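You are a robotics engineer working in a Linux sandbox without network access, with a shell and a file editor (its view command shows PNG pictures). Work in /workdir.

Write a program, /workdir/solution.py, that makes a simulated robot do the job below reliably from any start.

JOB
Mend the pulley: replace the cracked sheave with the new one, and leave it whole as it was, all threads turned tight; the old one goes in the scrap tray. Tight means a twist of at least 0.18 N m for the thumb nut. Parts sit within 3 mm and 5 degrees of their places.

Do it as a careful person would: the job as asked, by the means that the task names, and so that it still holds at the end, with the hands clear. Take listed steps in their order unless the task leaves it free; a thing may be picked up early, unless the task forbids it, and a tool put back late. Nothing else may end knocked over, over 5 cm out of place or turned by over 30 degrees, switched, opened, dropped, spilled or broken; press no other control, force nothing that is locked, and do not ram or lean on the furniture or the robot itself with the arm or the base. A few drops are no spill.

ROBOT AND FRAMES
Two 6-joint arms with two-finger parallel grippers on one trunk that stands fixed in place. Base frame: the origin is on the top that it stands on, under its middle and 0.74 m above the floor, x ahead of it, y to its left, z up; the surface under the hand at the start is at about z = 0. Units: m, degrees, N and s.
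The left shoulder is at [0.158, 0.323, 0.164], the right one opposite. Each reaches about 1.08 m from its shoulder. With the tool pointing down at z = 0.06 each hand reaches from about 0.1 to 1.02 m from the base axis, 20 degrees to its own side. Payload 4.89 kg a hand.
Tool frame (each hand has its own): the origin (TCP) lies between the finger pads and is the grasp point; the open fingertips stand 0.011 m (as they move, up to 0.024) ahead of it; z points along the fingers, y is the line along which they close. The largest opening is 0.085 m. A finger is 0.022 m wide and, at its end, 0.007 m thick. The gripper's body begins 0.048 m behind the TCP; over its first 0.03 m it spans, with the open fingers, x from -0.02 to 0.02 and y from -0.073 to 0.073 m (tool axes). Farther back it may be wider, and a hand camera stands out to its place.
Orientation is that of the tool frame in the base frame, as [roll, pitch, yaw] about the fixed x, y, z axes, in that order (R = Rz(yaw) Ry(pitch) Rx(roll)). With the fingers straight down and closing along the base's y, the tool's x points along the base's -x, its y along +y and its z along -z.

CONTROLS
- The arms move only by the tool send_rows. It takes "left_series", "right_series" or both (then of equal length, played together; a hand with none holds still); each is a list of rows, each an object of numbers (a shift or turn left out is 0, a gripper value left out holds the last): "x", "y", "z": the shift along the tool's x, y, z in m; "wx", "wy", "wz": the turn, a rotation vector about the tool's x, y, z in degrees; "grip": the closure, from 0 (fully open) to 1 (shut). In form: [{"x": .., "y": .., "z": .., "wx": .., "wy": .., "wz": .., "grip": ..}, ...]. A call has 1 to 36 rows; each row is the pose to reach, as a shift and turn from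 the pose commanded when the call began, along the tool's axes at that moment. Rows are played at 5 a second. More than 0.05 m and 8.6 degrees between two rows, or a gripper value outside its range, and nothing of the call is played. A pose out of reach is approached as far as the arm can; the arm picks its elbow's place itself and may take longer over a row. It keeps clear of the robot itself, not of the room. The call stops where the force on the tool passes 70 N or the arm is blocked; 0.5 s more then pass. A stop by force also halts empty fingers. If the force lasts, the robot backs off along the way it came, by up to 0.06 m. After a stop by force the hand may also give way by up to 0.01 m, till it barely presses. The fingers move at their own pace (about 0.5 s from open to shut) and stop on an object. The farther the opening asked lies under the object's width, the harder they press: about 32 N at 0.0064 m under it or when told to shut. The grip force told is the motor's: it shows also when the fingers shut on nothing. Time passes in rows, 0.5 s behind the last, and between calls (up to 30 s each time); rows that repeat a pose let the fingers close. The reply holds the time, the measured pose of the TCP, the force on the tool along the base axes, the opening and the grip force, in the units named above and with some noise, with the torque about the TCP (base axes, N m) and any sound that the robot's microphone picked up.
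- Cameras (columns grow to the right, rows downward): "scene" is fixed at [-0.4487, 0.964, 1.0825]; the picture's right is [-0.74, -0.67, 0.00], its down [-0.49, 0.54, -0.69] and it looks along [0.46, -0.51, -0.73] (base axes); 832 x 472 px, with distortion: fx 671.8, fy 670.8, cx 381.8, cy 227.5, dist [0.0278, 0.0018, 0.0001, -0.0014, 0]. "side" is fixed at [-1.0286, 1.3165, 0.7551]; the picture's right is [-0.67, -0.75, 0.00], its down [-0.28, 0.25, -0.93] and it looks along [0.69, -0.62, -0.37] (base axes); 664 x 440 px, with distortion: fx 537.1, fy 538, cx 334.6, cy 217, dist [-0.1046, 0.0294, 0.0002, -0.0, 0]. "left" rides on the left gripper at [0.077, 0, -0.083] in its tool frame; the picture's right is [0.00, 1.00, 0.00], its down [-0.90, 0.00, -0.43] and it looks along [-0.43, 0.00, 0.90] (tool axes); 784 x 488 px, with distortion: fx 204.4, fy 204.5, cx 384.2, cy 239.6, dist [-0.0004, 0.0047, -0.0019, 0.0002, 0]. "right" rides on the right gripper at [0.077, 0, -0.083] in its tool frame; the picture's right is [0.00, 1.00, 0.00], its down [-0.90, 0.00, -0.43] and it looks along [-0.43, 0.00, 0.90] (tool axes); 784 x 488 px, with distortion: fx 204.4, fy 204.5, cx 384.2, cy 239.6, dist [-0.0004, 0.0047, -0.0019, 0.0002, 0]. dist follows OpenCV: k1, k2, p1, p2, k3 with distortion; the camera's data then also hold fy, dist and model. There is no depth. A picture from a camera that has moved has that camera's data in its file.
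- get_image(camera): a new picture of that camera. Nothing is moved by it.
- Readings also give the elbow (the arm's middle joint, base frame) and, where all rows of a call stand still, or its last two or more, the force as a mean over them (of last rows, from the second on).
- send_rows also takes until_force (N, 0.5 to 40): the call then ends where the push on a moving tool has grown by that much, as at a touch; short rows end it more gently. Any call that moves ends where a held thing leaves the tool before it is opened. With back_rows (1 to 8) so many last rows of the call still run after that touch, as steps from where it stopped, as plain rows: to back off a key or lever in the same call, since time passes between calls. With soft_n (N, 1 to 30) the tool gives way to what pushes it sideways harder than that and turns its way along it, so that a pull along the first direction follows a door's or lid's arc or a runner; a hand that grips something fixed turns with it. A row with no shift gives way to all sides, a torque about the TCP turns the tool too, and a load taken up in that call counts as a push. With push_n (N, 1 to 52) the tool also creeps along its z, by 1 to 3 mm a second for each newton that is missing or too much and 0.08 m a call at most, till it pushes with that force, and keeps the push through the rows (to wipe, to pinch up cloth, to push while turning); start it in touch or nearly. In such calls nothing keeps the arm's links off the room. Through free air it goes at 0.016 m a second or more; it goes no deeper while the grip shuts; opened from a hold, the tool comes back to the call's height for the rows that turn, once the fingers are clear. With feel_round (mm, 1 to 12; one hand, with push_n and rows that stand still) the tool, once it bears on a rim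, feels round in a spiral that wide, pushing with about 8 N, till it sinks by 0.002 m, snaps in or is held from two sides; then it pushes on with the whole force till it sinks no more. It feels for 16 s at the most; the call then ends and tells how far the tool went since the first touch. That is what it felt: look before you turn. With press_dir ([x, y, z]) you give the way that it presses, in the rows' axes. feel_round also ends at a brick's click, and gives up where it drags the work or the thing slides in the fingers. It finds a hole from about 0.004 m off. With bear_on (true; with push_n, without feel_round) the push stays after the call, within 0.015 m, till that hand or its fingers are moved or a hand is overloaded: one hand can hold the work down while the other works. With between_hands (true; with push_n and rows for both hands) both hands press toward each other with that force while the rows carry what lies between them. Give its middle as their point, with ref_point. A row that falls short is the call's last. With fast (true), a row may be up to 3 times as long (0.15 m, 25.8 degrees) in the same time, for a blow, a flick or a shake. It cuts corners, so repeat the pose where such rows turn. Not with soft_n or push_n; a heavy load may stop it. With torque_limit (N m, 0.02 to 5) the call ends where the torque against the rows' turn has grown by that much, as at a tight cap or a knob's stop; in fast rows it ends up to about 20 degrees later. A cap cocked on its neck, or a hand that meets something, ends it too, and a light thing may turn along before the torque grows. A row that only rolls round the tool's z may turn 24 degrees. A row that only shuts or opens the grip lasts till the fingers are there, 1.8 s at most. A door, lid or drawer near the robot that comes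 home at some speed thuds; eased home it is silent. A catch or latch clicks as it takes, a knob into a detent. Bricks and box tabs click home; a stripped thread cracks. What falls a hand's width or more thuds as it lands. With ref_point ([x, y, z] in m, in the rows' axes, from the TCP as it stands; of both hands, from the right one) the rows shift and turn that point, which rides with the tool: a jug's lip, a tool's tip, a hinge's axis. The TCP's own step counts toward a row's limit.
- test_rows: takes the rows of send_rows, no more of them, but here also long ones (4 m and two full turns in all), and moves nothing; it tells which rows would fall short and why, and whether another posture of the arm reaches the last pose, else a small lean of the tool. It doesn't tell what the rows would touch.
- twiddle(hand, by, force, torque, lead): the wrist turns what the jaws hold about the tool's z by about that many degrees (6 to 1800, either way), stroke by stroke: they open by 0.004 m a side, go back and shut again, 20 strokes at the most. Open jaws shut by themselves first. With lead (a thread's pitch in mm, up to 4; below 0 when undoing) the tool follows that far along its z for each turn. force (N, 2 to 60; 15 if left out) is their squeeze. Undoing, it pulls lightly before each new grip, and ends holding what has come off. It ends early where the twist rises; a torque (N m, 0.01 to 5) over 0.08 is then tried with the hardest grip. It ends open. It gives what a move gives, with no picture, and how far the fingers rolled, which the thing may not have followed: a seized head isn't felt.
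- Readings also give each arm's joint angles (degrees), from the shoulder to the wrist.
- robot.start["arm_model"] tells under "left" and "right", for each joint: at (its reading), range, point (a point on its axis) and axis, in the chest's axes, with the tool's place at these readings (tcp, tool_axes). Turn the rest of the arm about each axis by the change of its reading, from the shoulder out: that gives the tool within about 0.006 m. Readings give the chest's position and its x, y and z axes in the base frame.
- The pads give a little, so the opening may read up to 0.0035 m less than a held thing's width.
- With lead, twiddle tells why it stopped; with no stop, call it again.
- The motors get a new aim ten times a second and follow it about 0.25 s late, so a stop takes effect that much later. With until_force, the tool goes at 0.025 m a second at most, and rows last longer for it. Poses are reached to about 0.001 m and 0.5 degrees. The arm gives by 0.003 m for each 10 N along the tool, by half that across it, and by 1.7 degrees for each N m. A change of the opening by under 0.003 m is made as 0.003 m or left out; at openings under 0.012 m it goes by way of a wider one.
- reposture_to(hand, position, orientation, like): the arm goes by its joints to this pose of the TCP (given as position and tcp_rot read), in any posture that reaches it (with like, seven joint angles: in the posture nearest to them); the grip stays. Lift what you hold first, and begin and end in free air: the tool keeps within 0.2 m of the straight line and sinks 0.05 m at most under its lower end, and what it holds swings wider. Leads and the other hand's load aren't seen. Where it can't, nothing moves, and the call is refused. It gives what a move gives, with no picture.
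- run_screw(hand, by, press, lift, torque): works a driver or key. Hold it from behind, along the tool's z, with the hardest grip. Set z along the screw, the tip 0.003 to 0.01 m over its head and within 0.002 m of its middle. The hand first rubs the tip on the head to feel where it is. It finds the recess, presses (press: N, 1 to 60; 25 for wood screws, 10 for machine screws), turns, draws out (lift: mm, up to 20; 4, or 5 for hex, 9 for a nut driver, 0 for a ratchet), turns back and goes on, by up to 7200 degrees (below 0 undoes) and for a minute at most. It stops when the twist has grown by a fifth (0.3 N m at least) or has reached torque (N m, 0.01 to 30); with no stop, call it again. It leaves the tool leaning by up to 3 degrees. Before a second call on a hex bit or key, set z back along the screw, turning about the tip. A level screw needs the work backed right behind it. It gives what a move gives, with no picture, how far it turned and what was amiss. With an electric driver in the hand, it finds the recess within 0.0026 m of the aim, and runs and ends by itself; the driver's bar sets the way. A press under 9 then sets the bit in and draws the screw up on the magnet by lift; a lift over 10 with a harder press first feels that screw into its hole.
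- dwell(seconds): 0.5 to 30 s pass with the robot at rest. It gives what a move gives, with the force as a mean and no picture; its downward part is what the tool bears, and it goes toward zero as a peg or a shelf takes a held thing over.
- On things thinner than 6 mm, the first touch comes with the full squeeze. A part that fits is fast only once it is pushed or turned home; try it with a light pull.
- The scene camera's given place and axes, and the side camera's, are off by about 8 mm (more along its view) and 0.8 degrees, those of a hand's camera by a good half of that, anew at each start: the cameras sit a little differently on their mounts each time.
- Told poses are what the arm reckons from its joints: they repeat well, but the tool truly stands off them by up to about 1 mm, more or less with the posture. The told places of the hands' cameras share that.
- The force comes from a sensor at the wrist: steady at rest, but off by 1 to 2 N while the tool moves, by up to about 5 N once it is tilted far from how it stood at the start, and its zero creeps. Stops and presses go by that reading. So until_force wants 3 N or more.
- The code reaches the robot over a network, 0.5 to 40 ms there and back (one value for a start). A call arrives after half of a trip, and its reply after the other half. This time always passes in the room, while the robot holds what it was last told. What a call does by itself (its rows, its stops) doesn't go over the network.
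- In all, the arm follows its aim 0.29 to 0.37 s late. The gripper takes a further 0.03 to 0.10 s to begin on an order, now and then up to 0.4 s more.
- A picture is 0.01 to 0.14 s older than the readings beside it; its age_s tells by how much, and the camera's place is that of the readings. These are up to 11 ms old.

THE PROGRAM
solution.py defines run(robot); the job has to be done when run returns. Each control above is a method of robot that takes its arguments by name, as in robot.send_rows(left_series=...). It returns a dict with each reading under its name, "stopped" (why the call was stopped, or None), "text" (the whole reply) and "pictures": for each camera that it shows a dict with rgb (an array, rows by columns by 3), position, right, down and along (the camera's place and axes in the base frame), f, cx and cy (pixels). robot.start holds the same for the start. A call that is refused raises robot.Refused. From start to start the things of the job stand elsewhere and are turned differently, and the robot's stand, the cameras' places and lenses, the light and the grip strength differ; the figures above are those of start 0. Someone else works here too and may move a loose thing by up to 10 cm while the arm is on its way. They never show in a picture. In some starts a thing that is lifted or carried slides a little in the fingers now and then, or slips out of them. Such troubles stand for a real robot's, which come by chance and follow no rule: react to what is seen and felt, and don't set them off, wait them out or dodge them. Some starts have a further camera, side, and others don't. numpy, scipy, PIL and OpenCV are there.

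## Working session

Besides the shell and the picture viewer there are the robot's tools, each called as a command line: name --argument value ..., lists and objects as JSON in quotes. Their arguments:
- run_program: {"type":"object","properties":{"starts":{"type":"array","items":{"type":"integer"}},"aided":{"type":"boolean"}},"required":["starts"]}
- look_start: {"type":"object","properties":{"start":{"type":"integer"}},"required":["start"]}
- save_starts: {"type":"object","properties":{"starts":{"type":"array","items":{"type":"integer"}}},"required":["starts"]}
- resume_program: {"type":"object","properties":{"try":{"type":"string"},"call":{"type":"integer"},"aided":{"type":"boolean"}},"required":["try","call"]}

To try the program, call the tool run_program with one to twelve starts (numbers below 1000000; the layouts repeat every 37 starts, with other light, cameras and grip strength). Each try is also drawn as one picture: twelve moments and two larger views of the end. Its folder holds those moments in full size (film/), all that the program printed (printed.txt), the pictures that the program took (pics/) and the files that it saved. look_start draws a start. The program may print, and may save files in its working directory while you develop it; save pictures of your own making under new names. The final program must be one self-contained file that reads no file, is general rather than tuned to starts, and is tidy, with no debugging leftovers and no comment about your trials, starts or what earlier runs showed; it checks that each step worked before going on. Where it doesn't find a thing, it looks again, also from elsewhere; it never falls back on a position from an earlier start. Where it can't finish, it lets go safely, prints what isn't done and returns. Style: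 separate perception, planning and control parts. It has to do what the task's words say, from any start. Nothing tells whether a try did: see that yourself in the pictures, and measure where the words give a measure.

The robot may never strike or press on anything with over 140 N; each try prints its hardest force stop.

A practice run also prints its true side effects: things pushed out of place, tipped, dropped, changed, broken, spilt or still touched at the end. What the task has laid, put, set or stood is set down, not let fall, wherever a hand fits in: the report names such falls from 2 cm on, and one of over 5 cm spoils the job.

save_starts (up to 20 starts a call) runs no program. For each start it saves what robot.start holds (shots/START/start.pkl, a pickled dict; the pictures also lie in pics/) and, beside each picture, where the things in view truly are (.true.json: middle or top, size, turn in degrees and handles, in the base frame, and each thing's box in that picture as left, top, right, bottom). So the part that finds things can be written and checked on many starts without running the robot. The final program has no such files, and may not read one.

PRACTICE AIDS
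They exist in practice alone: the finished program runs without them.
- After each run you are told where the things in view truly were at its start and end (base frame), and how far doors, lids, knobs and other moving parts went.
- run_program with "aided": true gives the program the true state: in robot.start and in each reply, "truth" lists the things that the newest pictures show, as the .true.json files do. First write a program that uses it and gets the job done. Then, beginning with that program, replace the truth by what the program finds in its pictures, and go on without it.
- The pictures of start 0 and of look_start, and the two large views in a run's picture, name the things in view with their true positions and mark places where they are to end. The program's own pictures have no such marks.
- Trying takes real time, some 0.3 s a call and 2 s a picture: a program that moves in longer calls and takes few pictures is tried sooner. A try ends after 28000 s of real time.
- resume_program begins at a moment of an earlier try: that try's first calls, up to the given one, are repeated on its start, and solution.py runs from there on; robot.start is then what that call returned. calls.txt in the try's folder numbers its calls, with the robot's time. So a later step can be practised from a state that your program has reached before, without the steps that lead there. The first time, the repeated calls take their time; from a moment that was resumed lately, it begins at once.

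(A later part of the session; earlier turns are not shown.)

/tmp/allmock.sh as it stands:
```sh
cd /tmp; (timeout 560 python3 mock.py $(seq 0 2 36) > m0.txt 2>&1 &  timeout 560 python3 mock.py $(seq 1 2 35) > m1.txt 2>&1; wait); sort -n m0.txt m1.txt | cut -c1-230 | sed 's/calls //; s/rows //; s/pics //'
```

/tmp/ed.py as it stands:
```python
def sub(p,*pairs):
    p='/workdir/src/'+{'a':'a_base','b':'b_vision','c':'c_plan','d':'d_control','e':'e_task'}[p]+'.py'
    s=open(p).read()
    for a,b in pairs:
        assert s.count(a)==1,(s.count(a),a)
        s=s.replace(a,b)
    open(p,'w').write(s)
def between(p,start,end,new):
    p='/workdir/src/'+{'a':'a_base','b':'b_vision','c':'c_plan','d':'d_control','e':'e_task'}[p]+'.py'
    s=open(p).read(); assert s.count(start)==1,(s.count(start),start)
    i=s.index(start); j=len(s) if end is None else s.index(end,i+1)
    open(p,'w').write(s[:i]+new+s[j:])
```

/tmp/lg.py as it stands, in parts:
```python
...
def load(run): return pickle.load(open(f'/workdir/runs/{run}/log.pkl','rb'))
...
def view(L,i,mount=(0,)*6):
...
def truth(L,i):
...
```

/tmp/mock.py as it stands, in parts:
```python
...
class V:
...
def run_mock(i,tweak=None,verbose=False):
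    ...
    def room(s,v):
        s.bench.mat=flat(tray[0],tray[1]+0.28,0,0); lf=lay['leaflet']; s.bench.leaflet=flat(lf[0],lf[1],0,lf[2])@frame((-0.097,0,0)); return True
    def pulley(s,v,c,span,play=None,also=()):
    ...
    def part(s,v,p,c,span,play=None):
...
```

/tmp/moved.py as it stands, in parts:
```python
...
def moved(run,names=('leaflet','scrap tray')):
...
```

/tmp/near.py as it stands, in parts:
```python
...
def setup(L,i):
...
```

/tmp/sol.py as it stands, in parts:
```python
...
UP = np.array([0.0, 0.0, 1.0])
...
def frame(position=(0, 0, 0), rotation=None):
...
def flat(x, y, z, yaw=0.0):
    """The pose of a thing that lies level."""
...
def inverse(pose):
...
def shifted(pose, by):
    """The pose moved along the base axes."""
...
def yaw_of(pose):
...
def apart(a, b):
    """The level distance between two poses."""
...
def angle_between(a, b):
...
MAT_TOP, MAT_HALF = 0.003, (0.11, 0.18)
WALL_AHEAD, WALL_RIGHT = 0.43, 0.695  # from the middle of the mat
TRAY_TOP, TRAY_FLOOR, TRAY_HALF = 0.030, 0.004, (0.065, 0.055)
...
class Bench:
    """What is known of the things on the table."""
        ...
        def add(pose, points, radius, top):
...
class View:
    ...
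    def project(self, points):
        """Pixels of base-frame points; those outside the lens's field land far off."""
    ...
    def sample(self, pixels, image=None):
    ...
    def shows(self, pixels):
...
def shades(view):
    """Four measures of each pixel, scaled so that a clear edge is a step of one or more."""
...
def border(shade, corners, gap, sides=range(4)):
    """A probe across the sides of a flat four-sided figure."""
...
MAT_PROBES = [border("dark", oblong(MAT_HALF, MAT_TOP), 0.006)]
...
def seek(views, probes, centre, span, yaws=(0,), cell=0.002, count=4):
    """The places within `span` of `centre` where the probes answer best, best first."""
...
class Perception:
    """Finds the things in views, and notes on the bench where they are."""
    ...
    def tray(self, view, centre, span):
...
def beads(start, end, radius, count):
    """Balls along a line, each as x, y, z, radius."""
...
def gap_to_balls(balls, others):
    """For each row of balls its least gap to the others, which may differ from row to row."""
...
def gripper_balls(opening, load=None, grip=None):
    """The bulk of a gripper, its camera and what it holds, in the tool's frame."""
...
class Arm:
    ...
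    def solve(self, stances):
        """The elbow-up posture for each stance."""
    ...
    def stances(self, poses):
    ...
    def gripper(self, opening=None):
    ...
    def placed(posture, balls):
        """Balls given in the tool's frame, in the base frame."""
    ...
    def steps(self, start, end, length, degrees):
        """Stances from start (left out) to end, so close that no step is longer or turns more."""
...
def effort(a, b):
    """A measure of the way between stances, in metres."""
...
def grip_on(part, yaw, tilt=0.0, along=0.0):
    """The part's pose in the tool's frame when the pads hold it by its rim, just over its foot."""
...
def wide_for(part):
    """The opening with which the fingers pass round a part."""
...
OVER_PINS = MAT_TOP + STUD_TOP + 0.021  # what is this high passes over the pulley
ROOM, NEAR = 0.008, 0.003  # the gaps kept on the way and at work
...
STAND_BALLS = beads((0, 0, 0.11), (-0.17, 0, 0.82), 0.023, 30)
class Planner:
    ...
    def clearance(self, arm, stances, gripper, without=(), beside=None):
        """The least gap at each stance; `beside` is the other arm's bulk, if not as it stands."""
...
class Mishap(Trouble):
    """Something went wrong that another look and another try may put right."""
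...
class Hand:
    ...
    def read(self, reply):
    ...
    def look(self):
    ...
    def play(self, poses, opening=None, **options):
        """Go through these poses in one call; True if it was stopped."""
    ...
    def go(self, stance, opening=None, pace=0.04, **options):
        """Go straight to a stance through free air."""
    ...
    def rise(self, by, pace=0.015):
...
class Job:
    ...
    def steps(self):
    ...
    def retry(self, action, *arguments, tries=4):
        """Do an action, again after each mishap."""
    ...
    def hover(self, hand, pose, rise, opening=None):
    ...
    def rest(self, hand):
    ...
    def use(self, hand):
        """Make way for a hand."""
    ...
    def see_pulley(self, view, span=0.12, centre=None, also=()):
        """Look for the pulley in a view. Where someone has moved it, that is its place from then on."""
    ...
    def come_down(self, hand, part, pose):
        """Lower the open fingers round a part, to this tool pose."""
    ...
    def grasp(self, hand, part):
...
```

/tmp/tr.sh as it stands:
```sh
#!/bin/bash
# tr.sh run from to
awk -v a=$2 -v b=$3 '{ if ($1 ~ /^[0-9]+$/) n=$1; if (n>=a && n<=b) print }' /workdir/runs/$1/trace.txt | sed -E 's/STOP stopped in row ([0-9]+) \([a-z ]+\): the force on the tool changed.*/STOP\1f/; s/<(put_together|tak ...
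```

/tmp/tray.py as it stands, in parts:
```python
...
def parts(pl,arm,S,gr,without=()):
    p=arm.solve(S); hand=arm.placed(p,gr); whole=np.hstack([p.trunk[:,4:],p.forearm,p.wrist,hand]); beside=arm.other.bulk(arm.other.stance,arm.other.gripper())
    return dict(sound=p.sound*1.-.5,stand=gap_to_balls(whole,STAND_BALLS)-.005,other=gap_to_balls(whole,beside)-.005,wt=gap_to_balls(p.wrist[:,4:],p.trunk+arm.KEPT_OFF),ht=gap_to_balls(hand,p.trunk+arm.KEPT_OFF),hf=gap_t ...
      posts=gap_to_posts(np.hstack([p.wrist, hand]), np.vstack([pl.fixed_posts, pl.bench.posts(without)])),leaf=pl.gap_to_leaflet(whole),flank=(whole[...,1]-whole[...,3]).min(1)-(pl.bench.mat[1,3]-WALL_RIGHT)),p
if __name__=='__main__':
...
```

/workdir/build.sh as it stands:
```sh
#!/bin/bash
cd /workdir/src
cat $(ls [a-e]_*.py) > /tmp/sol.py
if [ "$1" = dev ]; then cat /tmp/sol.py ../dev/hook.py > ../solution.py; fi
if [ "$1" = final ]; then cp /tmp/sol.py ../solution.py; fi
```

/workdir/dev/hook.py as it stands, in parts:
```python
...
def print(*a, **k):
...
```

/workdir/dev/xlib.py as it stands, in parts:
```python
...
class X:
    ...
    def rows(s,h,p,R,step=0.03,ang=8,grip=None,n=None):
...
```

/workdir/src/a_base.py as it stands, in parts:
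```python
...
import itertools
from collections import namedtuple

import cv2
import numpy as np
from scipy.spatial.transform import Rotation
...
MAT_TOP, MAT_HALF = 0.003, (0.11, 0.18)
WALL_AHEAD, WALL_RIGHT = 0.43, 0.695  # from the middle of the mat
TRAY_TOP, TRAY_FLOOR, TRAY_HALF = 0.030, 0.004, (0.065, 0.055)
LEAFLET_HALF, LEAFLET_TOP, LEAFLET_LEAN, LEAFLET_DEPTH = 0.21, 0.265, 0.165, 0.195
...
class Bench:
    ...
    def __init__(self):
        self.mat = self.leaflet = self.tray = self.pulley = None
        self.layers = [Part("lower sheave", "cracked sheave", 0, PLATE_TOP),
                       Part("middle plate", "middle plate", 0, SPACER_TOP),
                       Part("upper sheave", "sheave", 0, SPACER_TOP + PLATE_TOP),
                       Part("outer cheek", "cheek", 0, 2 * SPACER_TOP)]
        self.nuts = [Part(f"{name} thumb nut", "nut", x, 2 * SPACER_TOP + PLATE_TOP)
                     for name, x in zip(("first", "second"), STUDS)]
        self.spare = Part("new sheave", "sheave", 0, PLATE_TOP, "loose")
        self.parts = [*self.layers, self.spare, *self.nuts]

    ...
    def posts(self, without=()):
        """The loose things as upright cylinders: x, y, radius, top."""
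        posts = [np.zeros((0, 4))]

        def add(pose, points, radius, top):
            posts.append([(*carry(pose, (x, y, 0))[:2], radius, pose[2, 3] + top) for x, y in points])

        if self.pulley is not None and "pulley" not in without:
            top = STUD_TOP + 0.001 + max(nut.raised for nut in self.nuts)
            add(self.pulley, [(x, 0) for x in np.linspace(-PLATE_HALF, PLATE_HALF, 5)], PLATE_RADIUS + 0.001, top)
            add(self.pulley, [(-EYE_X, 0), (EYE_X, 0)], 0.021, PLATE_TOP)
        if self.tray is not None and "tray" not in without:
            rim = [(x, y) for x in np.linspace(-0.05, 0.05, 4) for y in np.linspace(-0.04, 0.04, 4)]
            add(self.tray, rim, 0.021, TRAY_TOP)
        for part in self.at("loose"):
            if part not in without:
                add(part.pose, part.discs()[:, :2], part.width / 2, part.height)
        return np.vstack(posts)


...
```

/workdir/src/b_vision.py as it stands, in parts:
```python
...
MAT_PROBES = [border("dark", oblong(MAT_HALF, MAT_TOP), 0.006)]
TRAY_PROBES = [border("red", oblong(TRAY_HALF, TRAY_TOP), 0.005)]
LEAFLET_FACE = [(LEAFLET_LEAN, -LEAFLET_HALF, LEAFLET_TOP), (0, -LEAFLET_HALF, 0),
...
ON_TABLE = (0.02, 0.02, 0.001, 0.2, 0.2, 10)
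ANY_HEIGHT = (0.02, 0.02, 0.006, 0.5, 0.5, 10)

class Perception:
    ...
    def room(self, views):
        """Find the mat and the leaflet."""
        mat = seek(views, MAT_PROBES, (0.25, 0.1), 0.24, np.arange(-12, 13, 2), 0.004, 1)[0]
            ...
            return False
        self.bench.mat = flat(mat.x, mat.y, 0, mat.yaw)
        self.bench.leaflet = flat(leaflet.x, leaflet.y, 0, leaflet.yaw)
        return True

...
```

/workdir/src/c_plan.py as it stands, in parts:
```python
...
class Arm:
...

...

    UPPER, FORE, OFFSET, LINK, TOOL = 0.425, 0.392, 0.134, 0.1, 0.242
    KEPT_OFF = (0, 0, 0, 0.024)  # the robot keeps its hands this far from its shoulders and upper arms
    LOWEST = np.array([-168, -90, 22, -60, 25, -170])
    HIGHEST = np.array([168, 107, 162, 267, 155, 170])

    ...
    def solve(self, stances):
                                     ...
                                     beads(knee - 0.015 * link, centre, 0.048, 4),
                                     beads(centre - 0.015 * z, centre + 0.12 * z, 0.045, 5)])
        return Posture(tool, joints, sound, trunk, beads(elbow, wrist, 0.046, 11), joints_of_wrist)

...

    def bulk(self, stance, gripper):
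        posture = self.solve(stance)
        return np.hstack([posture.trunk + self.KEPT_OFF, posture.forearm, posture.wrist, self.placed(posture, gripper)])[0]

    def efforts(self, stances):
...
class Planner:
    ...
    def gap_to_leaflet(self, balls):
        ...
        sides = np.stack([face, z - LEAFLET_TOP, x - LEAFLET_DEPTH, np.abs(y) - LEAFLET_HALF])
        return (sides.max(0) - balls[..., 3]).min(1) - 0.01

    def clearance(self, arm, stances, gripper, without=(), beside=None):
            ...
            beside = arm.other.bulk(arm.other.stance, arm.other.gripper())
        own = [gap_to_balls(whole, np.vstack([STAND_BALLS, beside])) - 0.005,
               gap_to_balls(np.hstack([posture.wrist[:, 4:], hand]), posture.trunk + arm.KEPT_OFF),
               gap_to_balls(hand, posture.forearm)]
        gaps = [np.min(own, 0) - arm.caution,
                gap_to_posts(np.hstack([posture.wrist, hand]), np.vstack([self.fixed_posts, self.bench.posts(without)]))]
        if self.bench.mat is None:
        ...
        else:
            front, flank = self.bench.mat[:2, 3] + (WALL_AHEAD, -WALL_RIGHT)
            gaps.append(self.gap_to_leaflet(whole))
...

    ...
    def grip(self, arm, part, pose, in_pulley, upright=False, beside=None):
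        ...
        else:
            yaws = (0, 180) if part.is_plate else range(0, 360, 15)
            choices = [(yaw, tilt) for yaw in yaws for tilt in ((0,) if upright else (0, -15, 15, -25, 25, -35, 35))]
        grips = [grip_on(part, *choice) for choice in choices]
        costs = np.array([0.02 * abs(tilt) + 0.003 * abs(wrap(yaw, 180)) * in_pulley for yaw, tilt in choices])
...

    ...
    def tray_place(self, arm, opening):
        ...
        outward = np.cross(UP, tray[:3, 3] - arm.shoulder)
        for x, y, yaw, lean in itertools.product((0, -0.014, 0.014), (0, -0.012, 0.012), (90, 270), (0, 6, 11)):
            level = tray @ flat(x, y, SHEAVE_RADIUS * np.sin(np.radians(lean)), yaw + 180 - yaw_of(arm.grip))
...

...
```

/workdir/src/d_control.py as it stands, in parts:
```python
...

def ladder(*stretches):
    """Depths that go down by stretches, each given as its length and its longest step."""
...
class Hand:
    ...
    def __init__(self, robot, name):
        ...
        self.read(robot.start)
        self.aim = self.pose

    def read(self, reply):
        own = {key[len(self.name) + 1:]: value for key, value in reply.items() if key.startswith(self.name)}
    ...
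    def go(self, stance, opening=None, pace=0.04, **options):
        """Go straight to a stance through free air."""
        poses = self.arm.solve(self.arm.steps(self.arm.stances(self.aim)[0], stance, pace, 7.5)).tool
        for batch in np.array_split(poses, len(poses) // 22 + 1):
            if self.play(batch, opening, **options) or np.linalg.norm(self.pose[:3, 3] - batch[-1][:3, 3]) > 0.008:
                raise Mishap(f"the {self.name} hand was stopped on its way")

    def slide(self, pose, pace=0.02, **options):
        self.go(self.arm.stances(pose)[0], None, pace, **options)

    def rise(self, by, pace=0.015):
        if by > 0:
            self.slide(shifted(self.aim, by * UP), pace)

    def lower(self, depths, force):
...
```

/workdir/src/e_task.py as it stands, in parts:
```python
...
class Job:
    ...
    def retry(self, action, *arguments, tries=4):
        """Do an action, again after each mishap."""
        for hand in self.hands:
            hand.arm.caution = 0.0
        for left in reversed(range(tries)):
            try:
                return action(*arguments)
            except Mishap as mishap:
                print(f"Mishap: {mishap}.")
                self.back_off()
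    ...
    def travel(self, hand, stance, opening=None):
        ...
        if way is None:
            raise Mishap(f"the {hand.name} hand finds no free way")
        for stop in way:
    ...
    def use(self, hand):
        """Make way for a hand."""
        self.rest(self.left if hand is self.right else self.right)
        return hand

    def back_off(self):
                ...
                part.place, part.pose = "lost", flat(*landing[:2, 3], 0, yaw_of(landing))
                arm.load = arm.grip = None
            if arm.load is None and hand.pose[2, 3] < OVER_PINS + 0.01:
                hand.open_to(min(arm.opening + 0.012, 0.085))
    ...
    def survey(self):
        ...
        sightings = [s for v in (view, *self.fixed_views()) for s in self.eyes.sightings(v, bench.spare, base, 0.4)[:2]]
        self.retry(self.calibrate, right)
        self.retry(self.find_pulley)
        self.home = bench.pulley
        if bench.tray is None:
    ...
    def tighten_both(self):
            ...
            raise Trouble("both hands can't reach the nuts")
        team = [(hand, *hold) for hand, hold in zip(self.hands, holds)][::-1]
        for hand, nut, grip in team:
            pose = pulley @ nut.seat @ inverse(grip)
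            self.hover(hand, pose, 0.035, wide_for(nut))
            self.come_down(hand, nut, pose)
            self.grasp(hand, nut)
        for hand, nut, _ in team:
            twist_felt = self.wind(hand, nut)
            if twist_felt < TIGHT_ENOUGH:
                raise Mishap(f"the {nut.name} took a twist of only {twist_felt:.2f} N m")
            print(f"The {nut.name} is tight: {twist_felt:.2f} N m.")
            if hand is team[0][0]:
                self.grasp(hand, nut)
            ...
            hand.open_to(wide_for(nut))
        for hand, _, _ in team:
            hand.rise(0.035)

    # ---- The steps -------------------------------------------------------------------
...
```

```bash
cd /tmp; cat > /tmp/wall.py <<'E'
from lg import *
import re,glob
def mount_of(run):
    l=[l for l in open(f'/workdir/runs/{run}/trace.txt') if l.startswith('    calibrate True')][0]
    return [float(x) for x in re.search(r'\[(.*)\]',l).group(1).split()]
if __name__=='__main__':
  for d in sorted(glob.glob('/workdir/runs/017_*')):
    run=d.split('/')[-1]; L=load(run); i=next(i for i,(n,_) in enumerate(L) if n=='get_image'); v=view(L,i,mount_of(run))
    mat=seek([v], MAT_PROBES, (0.25, 0.1), 0.24, np.arange(-12, 13, 2), 0.004, 1)[0]
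    tr=[t['centre'] for j,(n,_) in enumerate(L) if n=='get_image' for t in truth(L,j) if t['name']=='scrap tray'][:1] or [[0.117,-.14]]
    sh=shades(v)['warm']; out=[]
    for o,along,across in (((mat.x+WALL_AHEAD,-0.25,0),(0,1,0),(1,0,0)),((mat.x+0.1,mat.y-WALL_RIGHT,0),(1,0,0),(0,-1,0))):
        t=np.arange(-.15,.151,.005)
        P=np.array(o)+np.linspace(-.3,.3,40)[:,None,None]*along+t[None,:,None]*across
        px=v.project(P); val=np.where(v.shows(px),v.sample(px,sh),np.nan)
        step=np.nan_to_num(np.clip(val[:,4:]-val[:,:-4],-1,1)).mean(0); k=step.argmax()
        out.append((round(step[k],2),(np.array(o)+t[k+2]*np.array(across))[np.abs(across).argmax()].round(3)))
    print(run,'mat-tray',round(mat.x-tr[0][0],3),round(mat.y-tr[0][1],3),'front',out[0][0],round(out[0][1]-tr[0][0],3),'right',out[1][0],round(out[1][1]-tr[0][1],3))
E
python3 wall.py
```

```text
017_start0 mat-tray -0.003 0.28 front 0.26 0.412 right 0.5 -0.33
017_start1 mat-tray -0.003 0.302 front 0.32 0.407 right 0.5 -0.328
017_start15 mat-tray -0.001 0.28 front 0.26 0.414 right 0.57 -0.335
017_start17 mat-tray -0.001 0.278 front 0.06 0.404 right 0.65 -0.327
017_start2 mat-tray -0.001 0.304 front 0.11 0.364 right 0.64 -0.326
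017_start21 mat-tray -0.001 0.302 front 0.23 0.404 right 0.55 -0.328
017_start22 mat-tray -0.003 0.302 front 0.18 0.317 right 0.47 -0.333
017_start3 mat-tray 0.001 0.3 front 0.06 0.361 right 0.65 -0.33
017_start30 mat-tray -0.007 0.296 front 0.21 0.408 right 0.54 -0.339
017_start36 mat-tray 0.003 0.302 front 0.16 0.413 right 0.51 -0.333
017_start5 mat-tray -0.003 0.3 front 0.17 0.417 right 0.63 -0.33
017_start6 mat-tray -0.003 0.276 front 0.08 0.312 right 0.62 -0.334
```

```bash
cd /tmp; python3 - <<'E'
from tray import *
L=load('017_start0'); l,r,pl=setup(L,len(L)-1); b=pl.bench; b.mat=flat(.11,.14,0); b.leaflet=flat(.295,.2,0); a=l.arm; part=b.spare
print(a.shoulder)
for pos in ((-0.0459,0.4699),(-0.04,0.45),(-0.05,0.42)):
  pose=flat(*pos,0,0); rows=[]
  for tilt in (0,-15,15,-25,25,-35,35,-45,45,-55,55):
    for yaw in range(0,360,10):
        S=a.stances(pose@inverse(grip_on(part,yaw,tilt))); S=np.vstack([S,S+(0,0,.045,0,0,0)])
        g,p=parts(pl,a,S,gripper_balls(wide_for(part))); g={k:v.min() for k,v in g.items()}; k=min(g,key=g.get)
        rows.append((round(g[k],3),k,yaw,tilt))
  print(pos,[(float(r[0]),*r[1:]) for r in sorted(rows)[::-1][:8]])
lay=pickle.load(open('/tmp/lay.pkl','rb')); print(sorted((round(float(np.hypot(l['spare'][0]-.06,l['spare'][1]-.42)),3),i) for i,l in lay.items())[:10])
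E
```

```text
[0.0599 0.4199 0.164 ]
(-0.0459, 0.4699) [(0.013, 'ht', 310, 55), (0.013, 'ht', 180, -55), (0.013, 'ht', 130, -55), (0.012, 'ht', 350, 35), (0.012, 'ht', 310, 45), (0.012, 'ht', 130, -45), (0.012, 'ht', 0, 45), (0.006, 'ht', 300, 55)]
(-0.04, 0.45) [(0.013, 'ht', 350, 55), (0.013, 'ht', 170, -55), (0.012, 'ht', 350, 45), (0.007, 'ht', 180, -55), (0.007, 'ht', 0, 55), (0.006, 'ht', 0, 45), (0.002, 'ht', 340, 35), (0.001, 'ht', 350, 35)]
(-0.05, 0.42) [(0.023, 'ht', 180, -55), (0.023, 'ht', 0, 55), (0.022, 'ht', 0, 45), (0.016, 'ht', 350, 55), (0.016, 'ht', 190, -55), (0.016, 'ht', 170, -55), (0.016, 'ht', 10, 55), (0.015, 'ht', 350, 45)]
[(0.121, 0), (0.126, 17), (0.128, 16), (0.129, 28), (0.137, 30), (0.143, 13), (0.144, 27), (0.146, 12), (0.147, 32), (0.148, 22)]
```

```bash
cd /tmp; python3 - <<'E'
from ed import *
sub('a',('''WALL_AHEAD, WALL_RIGHT = 0.43, 0.695  # from the middle of the mat
''','''WALL_AHEAD, EDGE_RIGHT = 0.43, 0.61  # from the middle of the mat, at the least
WALL_BEYOND = 0.08  # from the table's right edge to the wall
'''),
('''self.mat = self.leaflet = self.tray = self.pulley = None''','''self.mat = self.leaflet = self.walls = self.tray = self.pulley = None'''),
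('''        if self.tray is not None and "tray" not in without:
            rim = [(x, y) for x in np.linspace(-0.05, 0.05, 4) for y in np.linspace(-0.04, 0.04, 4)]
            add(self.tray, rim, 0.021, TRAY_TOP)
''','''        if self.tray is not None and "tray" not in without:
            cover = [(x, y) for x in np.linspace(-0.05, 0.05, 4) for y in np.linspace(-0.04, 0.04, 4)]
            add(self.tray, cover, 0.021, TRAY_TOP)
        elif self.tray is not None:
            rim = [np.multiply(TRAY_HALF, point) for t in np.linspace(-1, 1, 12) for point in ((t, -1), (t, 1), (-1, t), (1, t))]
            add(self.tray, rim, 0.005, TRAY_TOP)
'''),
('''        """The loose things as upright cylinders: x, y, radius, top."""''','''        """The loose things as upright cylinders: x, y, radius, top. Without the tray, its rim stays."""'''))
sub('b',('''TRAY_PROBES = [''','''EDGE_PROBES = [border("warm", [(-0.3, 0, 0), (0.3, 0, 0), (0.3, -1, 0), (-0.3, -1, 0)], 0.01, [0])]
TRAY_PROBES = ['''),
('''        """Find the mat and the leaflet."""''','''        """Find the mat, the leaflet and the walls ahead and to the right."""'''),
('''        self.bench.mat = flat(mat.x, mat.y, 0, mat.yaw)
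''','''        edge = seek(views, EDGE_PROBES, (mat.x + 0.1, mat.y - EDGE_RIGHT), 0.06, cell=0.004, count=1)[0]
        self.bench.walls = mat.x + WALL_AHEAD, (edge.y if edge.score > 0.3 else mat.y - EDGE_RIGHT) - WALL_BEYOND
        self.bench.mat = flat(mat.x, mat.y, 0, mat.yaw)
'''),
('ANY_HEIGHT = (0.02, 0.02, 0.006,','ANY_HEIGHT = (0.02, 0.02, 0.012,'))
sub('c',
('''    KEPT_OFF = (0, 0, 0, 0.024)  # the robot keeps its hands this far from its shoulders and upper arms
''','''    # The robot keeps other links this much further from each ball of a trunk.
    KEPT_OFF = np.outer([0.013] * 4 + [0.024] * 19, (0, 0, 0, 1))
'''),
('beads(centre - 0.015 * z, centre + 0.12 * z, 0.045, 5)','beads(centre - 0.02 * z, centre + 0.12 * z, 0.045, 5)'),
('''    def bulk(self, stance, gripper):
        posture = self.solve(stance)
        return np.hstack([posture.trunk + self.KEPT_OFF, posture.forearm, posture.wrist, self.placed(posture, gripper)])[0]
''','''    def shunned(self, posture, hand):
        """The balls that the other arm has to keep out of."""
        return np.hstack([posture.trunk + self.KEPT_OFF, np.hstack([posture.forearm, posture.wrist]) + (0, 0, 0, 0.008), hand])

    def bulk(self, stance, gripper):
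        posture = self.solve(stance)
        return self.shunned(posture, self.placed(posture, gripper))[0]
'''),
('''        return (sides.max(0) - balls[..., 3]).min(1) - 0.01
''','''        return (sides.max(0) - 1.4 * balls[..., 3]).min(1) - 0.01
'''),
('''        own = [gap_to_balls(whole, np.vstack([STAND_BALLS, beside])) - 0.005,
''','''        own = [gap_to_balls(whole, STAND_BALLS) - 0.005, gap_to_balls(arm.shunned(posture, hand), beside) - 0.005,
'''),
('''        gaps = [np.min(own, 0) - arm.caution,
''','''        gaps = [np.min(own, 0) - arm.caution, (hand[:, :4, 2] - hand[:, :4, 3]).min(1) - MAT_TOP,
'''),
('''self.bench.mat[:2, 3] + (WALL_AHEAD, -WALL_RIGHT)''','''self.bench.walls'''),
('''            yaws = (0, 180) if part.is_plate else range(0, 360, 15)
            choices = [(yaw, tilt) for yaw in yaws for tilt in ((0,) if upright else (0, -15, 15, -25, 25, -35, 35))]
''','''            tilts = (0,) if upright else (0, -15, 15, -25, 25, -35, 35, -45, 45)
            choices = list(itertools.product((0, 180) if part.is_plate else range(0, 360, 10), tilts))
'''),
('''itertools.product((0, -0.014, 0.014), (0, -0.012, 0.012), (90, 270), (0, 6, 11)):''',
 '''itertools.product((0, -0.015, 0.015), (0, -0.015, 0.015), range(0, 360, 30), (0, 7, 14, 20)):'''),
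)
sub('d',('''        poses = self.arm.solve(self.arm.steps(self.arm.stances(self.aim)[0], stance, pace, 7.5)).tool
        for batch in np.array_split(poses, len(poses) // 22 + 1):
            if self.play(batch, opening, **options) or np.linalg.norm(self.pose[:3, 3] - batch[-1][:3, 3]) > 0.008:
''','''        self.came_from = self.arm.stances(self.aim)[0]
        poses = self.arm.solve(self.arm.steps(self.came_from, stance, pace, 7.5)).tool
        for batch in np.array_split(poses, len(poses) // 22 + 1):
            if self.play(batch, opening, **options) or np.linalg.norm(self.pose[:3, 3] - batch[-1][:3, 3]) > 0.008:
'''),
('''                raise Mishap(f"the {self.name} hand was stopped on its way")
''','''                raise Mishap(f"the {self.name} hand was stopped on its way")
        self.came_from = None

    def retreat(self):
        """Go back some of the way, if the last one wasn't gone to its end."""
        if self.came_from is not None:
            here = self.arm.stance
            self.go(here + min(1.0, 0.06 / (effort(here, self.came_from) + 1e-6)) * (self.came_from - here))
'''),
('''        self.aim = self.pose

''','''        self.aim, self.came_from = self.pose, None

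'''))
sub('e',('''        for hand in self.hands:
            below = OVER_PINS + 0.025 - hand.pose[2, 3]
            for _ in range(int(max(below, 0) / 0.01) + (below > 0.003)):
                if self.planner.clearance(hand.arm, hand.arm.stance, hand.arm.gripper())[0] > ROOM and hand.pose[2, 3] > 0.06:
                    break
                hand.play([shifted(hand.aim, 0.01 * UP)])
''','''        for action in (self.left.retreat, self.right.retreat, *(partial(self.come_up, hand) for hand in self.hands)):
            with suppress(Mishap):
                action()

    def come_up(self, hand):
        for _ in range(int((OVER_PINS + 0.032 - hand.pose[2, 3]) / 0.01)):
            if hand.pose[2, 3] > 0.06 and self.planner.clearance(hand.arm, hand.arm.stance, hand.arm.gripper())[0] > ROOM:
                break
            hand.play([shifted(hand.aim, 0.01 * UP)])
'''),
('''                arm.load = arm.grip = None
''','''                arm.load = arm.grip = hand.came_from = None
'''),
('''        self.retry(self.calibrate, right)
''','''        self.retry(self.calibrate, right)
        self.eyes.room([view])
'''))
sub('a',('''from collections import namedtuple
''','''from collections import namedtuple
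from contextlib import suppress
from functools import partial
'''))
s=open('/tmp/mock.py').read().replace("s.bench.mat=flat(tray[0],tray[1]+0.28,0,0);","s.bench.mat=flat(tray[0],tray[1]+0.29,0,0); s.bench.walls=(tray[0]+.43,tray[1]-.40);"); open('/tmp/mock.py','w').write(s)
s=open('/tmp/tray.py').read().replace("(pl.bench.mat[1,3]-WALL_RIGHT)","pl.bench.walls[1]"); open('/tmp/tray.py','w').write(s)
E
cd /workdir; ./build.sh; cd /tmp; python3 - <<'E'
from wall import *
for d in sorted(glob.glob('/workdir/runs/017_*')):
    run=d.split('/')[-1]; L=load(run); i=next(i for i,(n,_) in enumerate(L) if n=='get_image'); v=view(L,i,mount_of(run)); b=Bench(); P=Perception(b); P.room([v])
    tr=[t['centre'] for j,(n,_) in enumerate(L) if n=='get_image' for t in truth(L,j) if t['name']=='scrap tray'][:1] or [[0.117,-.14]]
    lf=[t for t in truth(L,0) if t['name']=='leaflet'][0]; e=inverse(flat(*lf['centre'][:2],0,lf['yaw']+90)@frame((-.097,0,0)))@b.leaflet
    print(run,np.round(np.subtract(b.walls,tr[0][:2]),3),e[:2,3].round(3),round(yaw_of(e)),end=' | ')
E
bash /tmp/allmock.sh | cut -c1-130 | grep -E "FAIL|SLIDE|Mis|l:|Trace|Err"
```

```text
017_start0 [ 0.427 -0.41 ] [-0.   -0.01] 3 | 017_start1 [ 0.427 -0.408] [-0.    -0.002] 3 | 017_start15 [ 0.429 -0.414] [0.005 0.002] 0 | 017_start17 [ 0.429 -0.408] [ 0.007 -0.004] 0 | 017_start2 [ 0.429 -0.406] [ 0.004 -0.004] 1 | 017_start21 [ 0.429 -0.408] [ 0.    -0.006] 1 | 017_start22 [ 0.427 -0.412] [0.008 0.006] 1 | 017_start3 [ 0.431 -0.41 ] [ 0.004 -0.009] 1 | 017_start30 [ 0.423 -0.418] [-0.002 -0.002] 1 | 017_start36 [ 0.433 -0.412] [ 0.002 -0.005] 2 | 017_start5 [ 0.427 -0.41 ] [ 0.003 -0.004] 1 | 017_start6 [ 0.427 -0.414] [ 0.003 -0.007] 0 | 0 ok 349 2311 36 cpu 12 | l:new(35) 13, r:fir 8, r:sec 13, r:out 26, r:upp 33, r:mid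 37 
1 ok 335 2088 33 cpu 6 | SLIDE [ 0.015 -0.   ] 0 True, r:fir 9, r:sec 10, r:out 24, r:upp 16, r:mid 34 
5 ok 338 2142 36 cpu 5 | l:new(25) 9, r:fir 8, r:sec 10, r:out 16, r:upp 17, r:mid 16 
6 ok 339 2159 36 cpu 6 | l:new(15) 9, r:fir 8, r:sec 10, r:out 18, r:upp 13, r:mid 26 
13 ok 340 2171 36 cpu 7 | l:new(25) 11, r:fir 8, r:sec 8, r:out 18, r:upp 14, r:mid 28 
15 FAIL turn the thumb nuts tight: the left hand finds no free way 321 2038 35 cpu 34 | SLIDE [-0. -0.] 30 True, r:fir 8, r:sec 8,
22 ok 353 2225 36 cpu 7 | r:new(25) 10, SLIDE [0.03 0.06] -0 True, r:fir 9, r:sec 12, r:out 29, r:upp 16, r:mid 41, SLIDE [-0.03 -
25 ok 336 2139 36 cpu 6 | l:new(15) 9, r:fir 10, r:sec 10, r:out 18, r:upp 19, r:mid 23 
30 ok 357 2422 36 cpu 17 | l:new(45) 10, r:fir 8, r:sec 10, r:out 34, r:upp 14, r:mid 43 
32 ok 339 2151 36 cpu 6 | l:new(25) 9, r:fir 7, r:sec 10, r:out 14, r:upp 17, r:mid 19 
36 ok 342 2209 36 cpu 7 | l:new(25) 9, r:fir 9, r:sec 10, r:out 19, r:upp 15, r:mid 29 
```

```bash
cd /tmp; python3 - <<'E'
from ed import *
sub('d',('''def ladder(''','''class NoWay(Mishap):
    """No free way was found; nothing has moved."""


def ladder('''))
sub('e',('''raise Mishap(f"the {hand.name} hand finds no free way")''','''raise NoWay(f"the {hand.name} hand finds no free way")'''),
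('''        self.rest(self.left if hand is self.right else self.right)
        return hand
''','''        other = self.left if hand is self.right else self.right
        try:
            self.rest(other)
        except NoWay:
            self.rest(hand)
            self.rest(other)
        return hand
'''),
('''        team = [(hand, *hold) for hand, hold in zip(self.hands, holds)][::-1]
        for hand, nut, grip in team:
            pose = pulley @ nut.seat @ inverse(grip)
            self.hover(hand, pose, 0.035, wide_for(nut))
            self.come_down(hand, nut, pose)
            self.grasp(hand, nut)
''','''        team = [(hand, *hold) for hand, hold in zip(self.hands, holds)]
        self.use(self.left)
        for hand, nut, grip in team:
            self.hover(hand, pulley @ nut.seat @ inverse(grip), 0.035, wide_for(nut))
        if self.see_pulley(self.right.look()) and (apart(pulley, self.bench.pulley) > 0.005
                                                   or angle_between(pulley, self.bench.pulley) > 5):
            raise Mishap("the pulley isn't where it was seen")
        team.reverse()
        for hand, nut, grip in team:
            self.come_down(hand, nut, pulley @ nut.seat @ inverse(grip))
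            self.grasp(hand, nut)
'''),
('''        for hand, _, _ in team:
            hand.rise(0.035)
''','''        for hand, _, _ in team:
            hand.rise(0.035)
'''),
('''        for hand in self.hands:
            self.retry(self.rest, hand)
''','''        self.retry(self.use, self.right)
        self.retry(self.rest, self.right)
'''))
E
cd /workdir; ./build.sh;bash /tmp/allmock.sh | cut -c1-130 | grep -E "FAIL|SLIDE|Mis|Trace|Err"; wc -l /tmp/m0.txt /tmp/m1.txt; for s in 2 5 6 15 17 21 3 36; do echo -n "$s: "; grep -E "push_down|rise<fit_in" runs/017_start$s/trace.txt | awk '{printf "%s", ($3 ~ /push_down/) ? "p" : "|"}'; echo -n "  "; grep in_hand runs/017_start$s/trace.txt | awk '{printf "%s ", $3}'; grep -cE "^ +(part|pulley) None" runs/017_start$s/trace.txt; done; /tmp/tr.sh 017_start21 350 410 140 | grep -E "swing|wait" | awk '{print $1,$2,$3,$8,$10,$12}' | sed 's/<wind.*tighten//' | tr '\n' ';'
```

```text
1 ok 336 2110 34 cpu 7 | SLIDE [ 0.015 -0.   ] 0 True, r:fir 9, r:sec 10, r:out 24, r:upp 16, r:mid 34 
15 ok 349 2139 36 cpu 14 | SLIDE [-0. -0.] 30 True, r:fir 8, r:sec 8, r:out 16, r:upp 31, r:mid 40, SLIDE [0. 0.] -30 True 
22 ok 354 2246 37 cpu 7 | r:new(25) 10, SLIDE [0.03 0.06] -0 True, r:fir 9, r:sec 12, r:out 29, r:upp 16, r:mid 41, SLIDE [-0.03 -
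  19 /tmp/m0.txt
  18 /tmp/m1.txt
  37 total
2: p|p|pp|p|p|pp|  0.56/151 0.81/203 0.62/154 0.80/193 0.89/47 0.64/47 0.87/47 1
5: pp|p|p|p|p|p|  0.57/162 0.87/225 0.64/163 0.87/214 0.88/48 0.98/45 0
6: p|p|pp|p|p|p|  0.76/152 0.82/147 0.75/152 0.89/162 0.86/42 0.93/44 0.96/46 2
15: pp|p|p|p|p|p|  0.46/148 0.87/195 0.49/153 0.89/200 0.93/45 0.91/45 0.91/45 1
17: p|p|p|p|p|pp|  0.42/154 0.67/209 0.44/155 0.79/199 0.72/46 0.70/47 0.78/46 1
21: p|p|p|p|p|p|  0.77/149 0.76/192 0.80/149 0.92/179 1.00/44 0.85/46 0.98/46 3
3: p|p|pp|p|p|p|  0.62/153 0.79/206 0.56/151 0.85/191 0.87/47 0.93/46 0
36: pp|p|p|p|p|p|  0.68/145 0.90/228 0.63/166 0.81/222 0.83/48 0.87/47 2
350 r wait -56.6 [-0.9,0.43,0.11] -0.02;352 r swing -44.4 [-1.3,0.9,0.2] 0.01;353 r swing -32.1 [-1.7,-0.3,3.0] 0.03;354 r swing -19.9 [-1.7,0.8,0.4] 0.01;355 r swing -7.1 [-1.0,1.2,-0.1] 0.04;356 r swing 5.6 [-0.6,1.3,-0.3] 0.08;357 r swing 9.9 [-0.6,1.6,-0.4] 0.13;358 r swing 14.5 [-1.9,0.5,0.3] 0.12;359 r swing 17.6 [-0.7,0.8,-0.2] 0.22;362 r wait -56.5 [-0.37,0.39,-0.11] 0.03;364 r swing -52.6 [-1.4,0.0,1.1] 0.13;365 r swing -47.9 [-1.9,0.0,0.8] 0.17;366 r swing -43.7 [-2.2,1.0,0.1] 0.24;367 r swing -39.5 [-4.4,-1.2,0.3] 0.26;368 r swing -35.1 [-4.3,-0.5,0.5] 0.31;369 r swing -30.4 [-4.7,-2.0,1.2] 0.39;375 l wait -27.9 [0.83,-0.93,0.18] 0.0;377 l swing -41.3 [1.7,-0.7,-0.2] -0.04;378 l swing -54.1 [2.1,-1.3,0.3] -0.02;379 l swing -66.3 [0.8,-0.6,0.9] 0.0;380 l swing -78.3 [1.8,-0.9,1.1] -0.05;381 l swing -90.0 [0.9,-0.3,0.6] 0.04;382 l swing -101.3 [0.9,-1.2,-0.2] -0.01;385 l wait -27.6 [1.57,-0.41,-0.03] -0.05;387 l swing -40.7 [1.5,-0.9,0.1] -0.01;388 l swing -53.3 [1.3,-0.6,-0.3] -0.03;389 l swing -66.1 [1.5,-0.6,0.4] 0.04;390 l swing -70.3 [1.3,-1.4,0.2] 0.0;391 l swing -82.4 [0.6,-1.2,-0.3] 0.01;392 l swing -93.5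 [0.0,-0.3,2.1] 0.09;393 l swing -97.7 [0.9,-0.2,0.4] 0.06;394 l swing -100.5 [0.7,-0.9,-0.1] 0.08;397 l wait -28.0 [1.34,-0.68,-0.18] -0.02;399 l swing -32.1 [1.5,-0.1,3.0] 0.16;400 l swing -36.9 [2.1,-0.2,0.4] 0.11;401 l swing -41.8 [1.8,-0.8,0.5] 0.15;402 l swing -46.5 [1.6,-1.2,0.3] 0.22;403 l swing -50.8 [3.8,0.3,-0.3] 0.22;404 l swing -55.4 [1.9,-0.4,0.6] 0.17;405 l swing -60.0 [3.7,0.3,0.0] 0.38;406 l swing -64.3 [5.2,0.1,0.4] 0.4;
```

```bash
cd /workdir && ./build.sh dev && wc -l solution.py src/*.py && python3 -c "import ast;ast.parse(open('solution.py').read())"
```

```text
  2059 solution.py
   239 src/a_base.py
   512 src/b_vision.py
   485 src/c_plan.py
   145 src/d_control.py
   620 src/e_task.py
  4060 total
```

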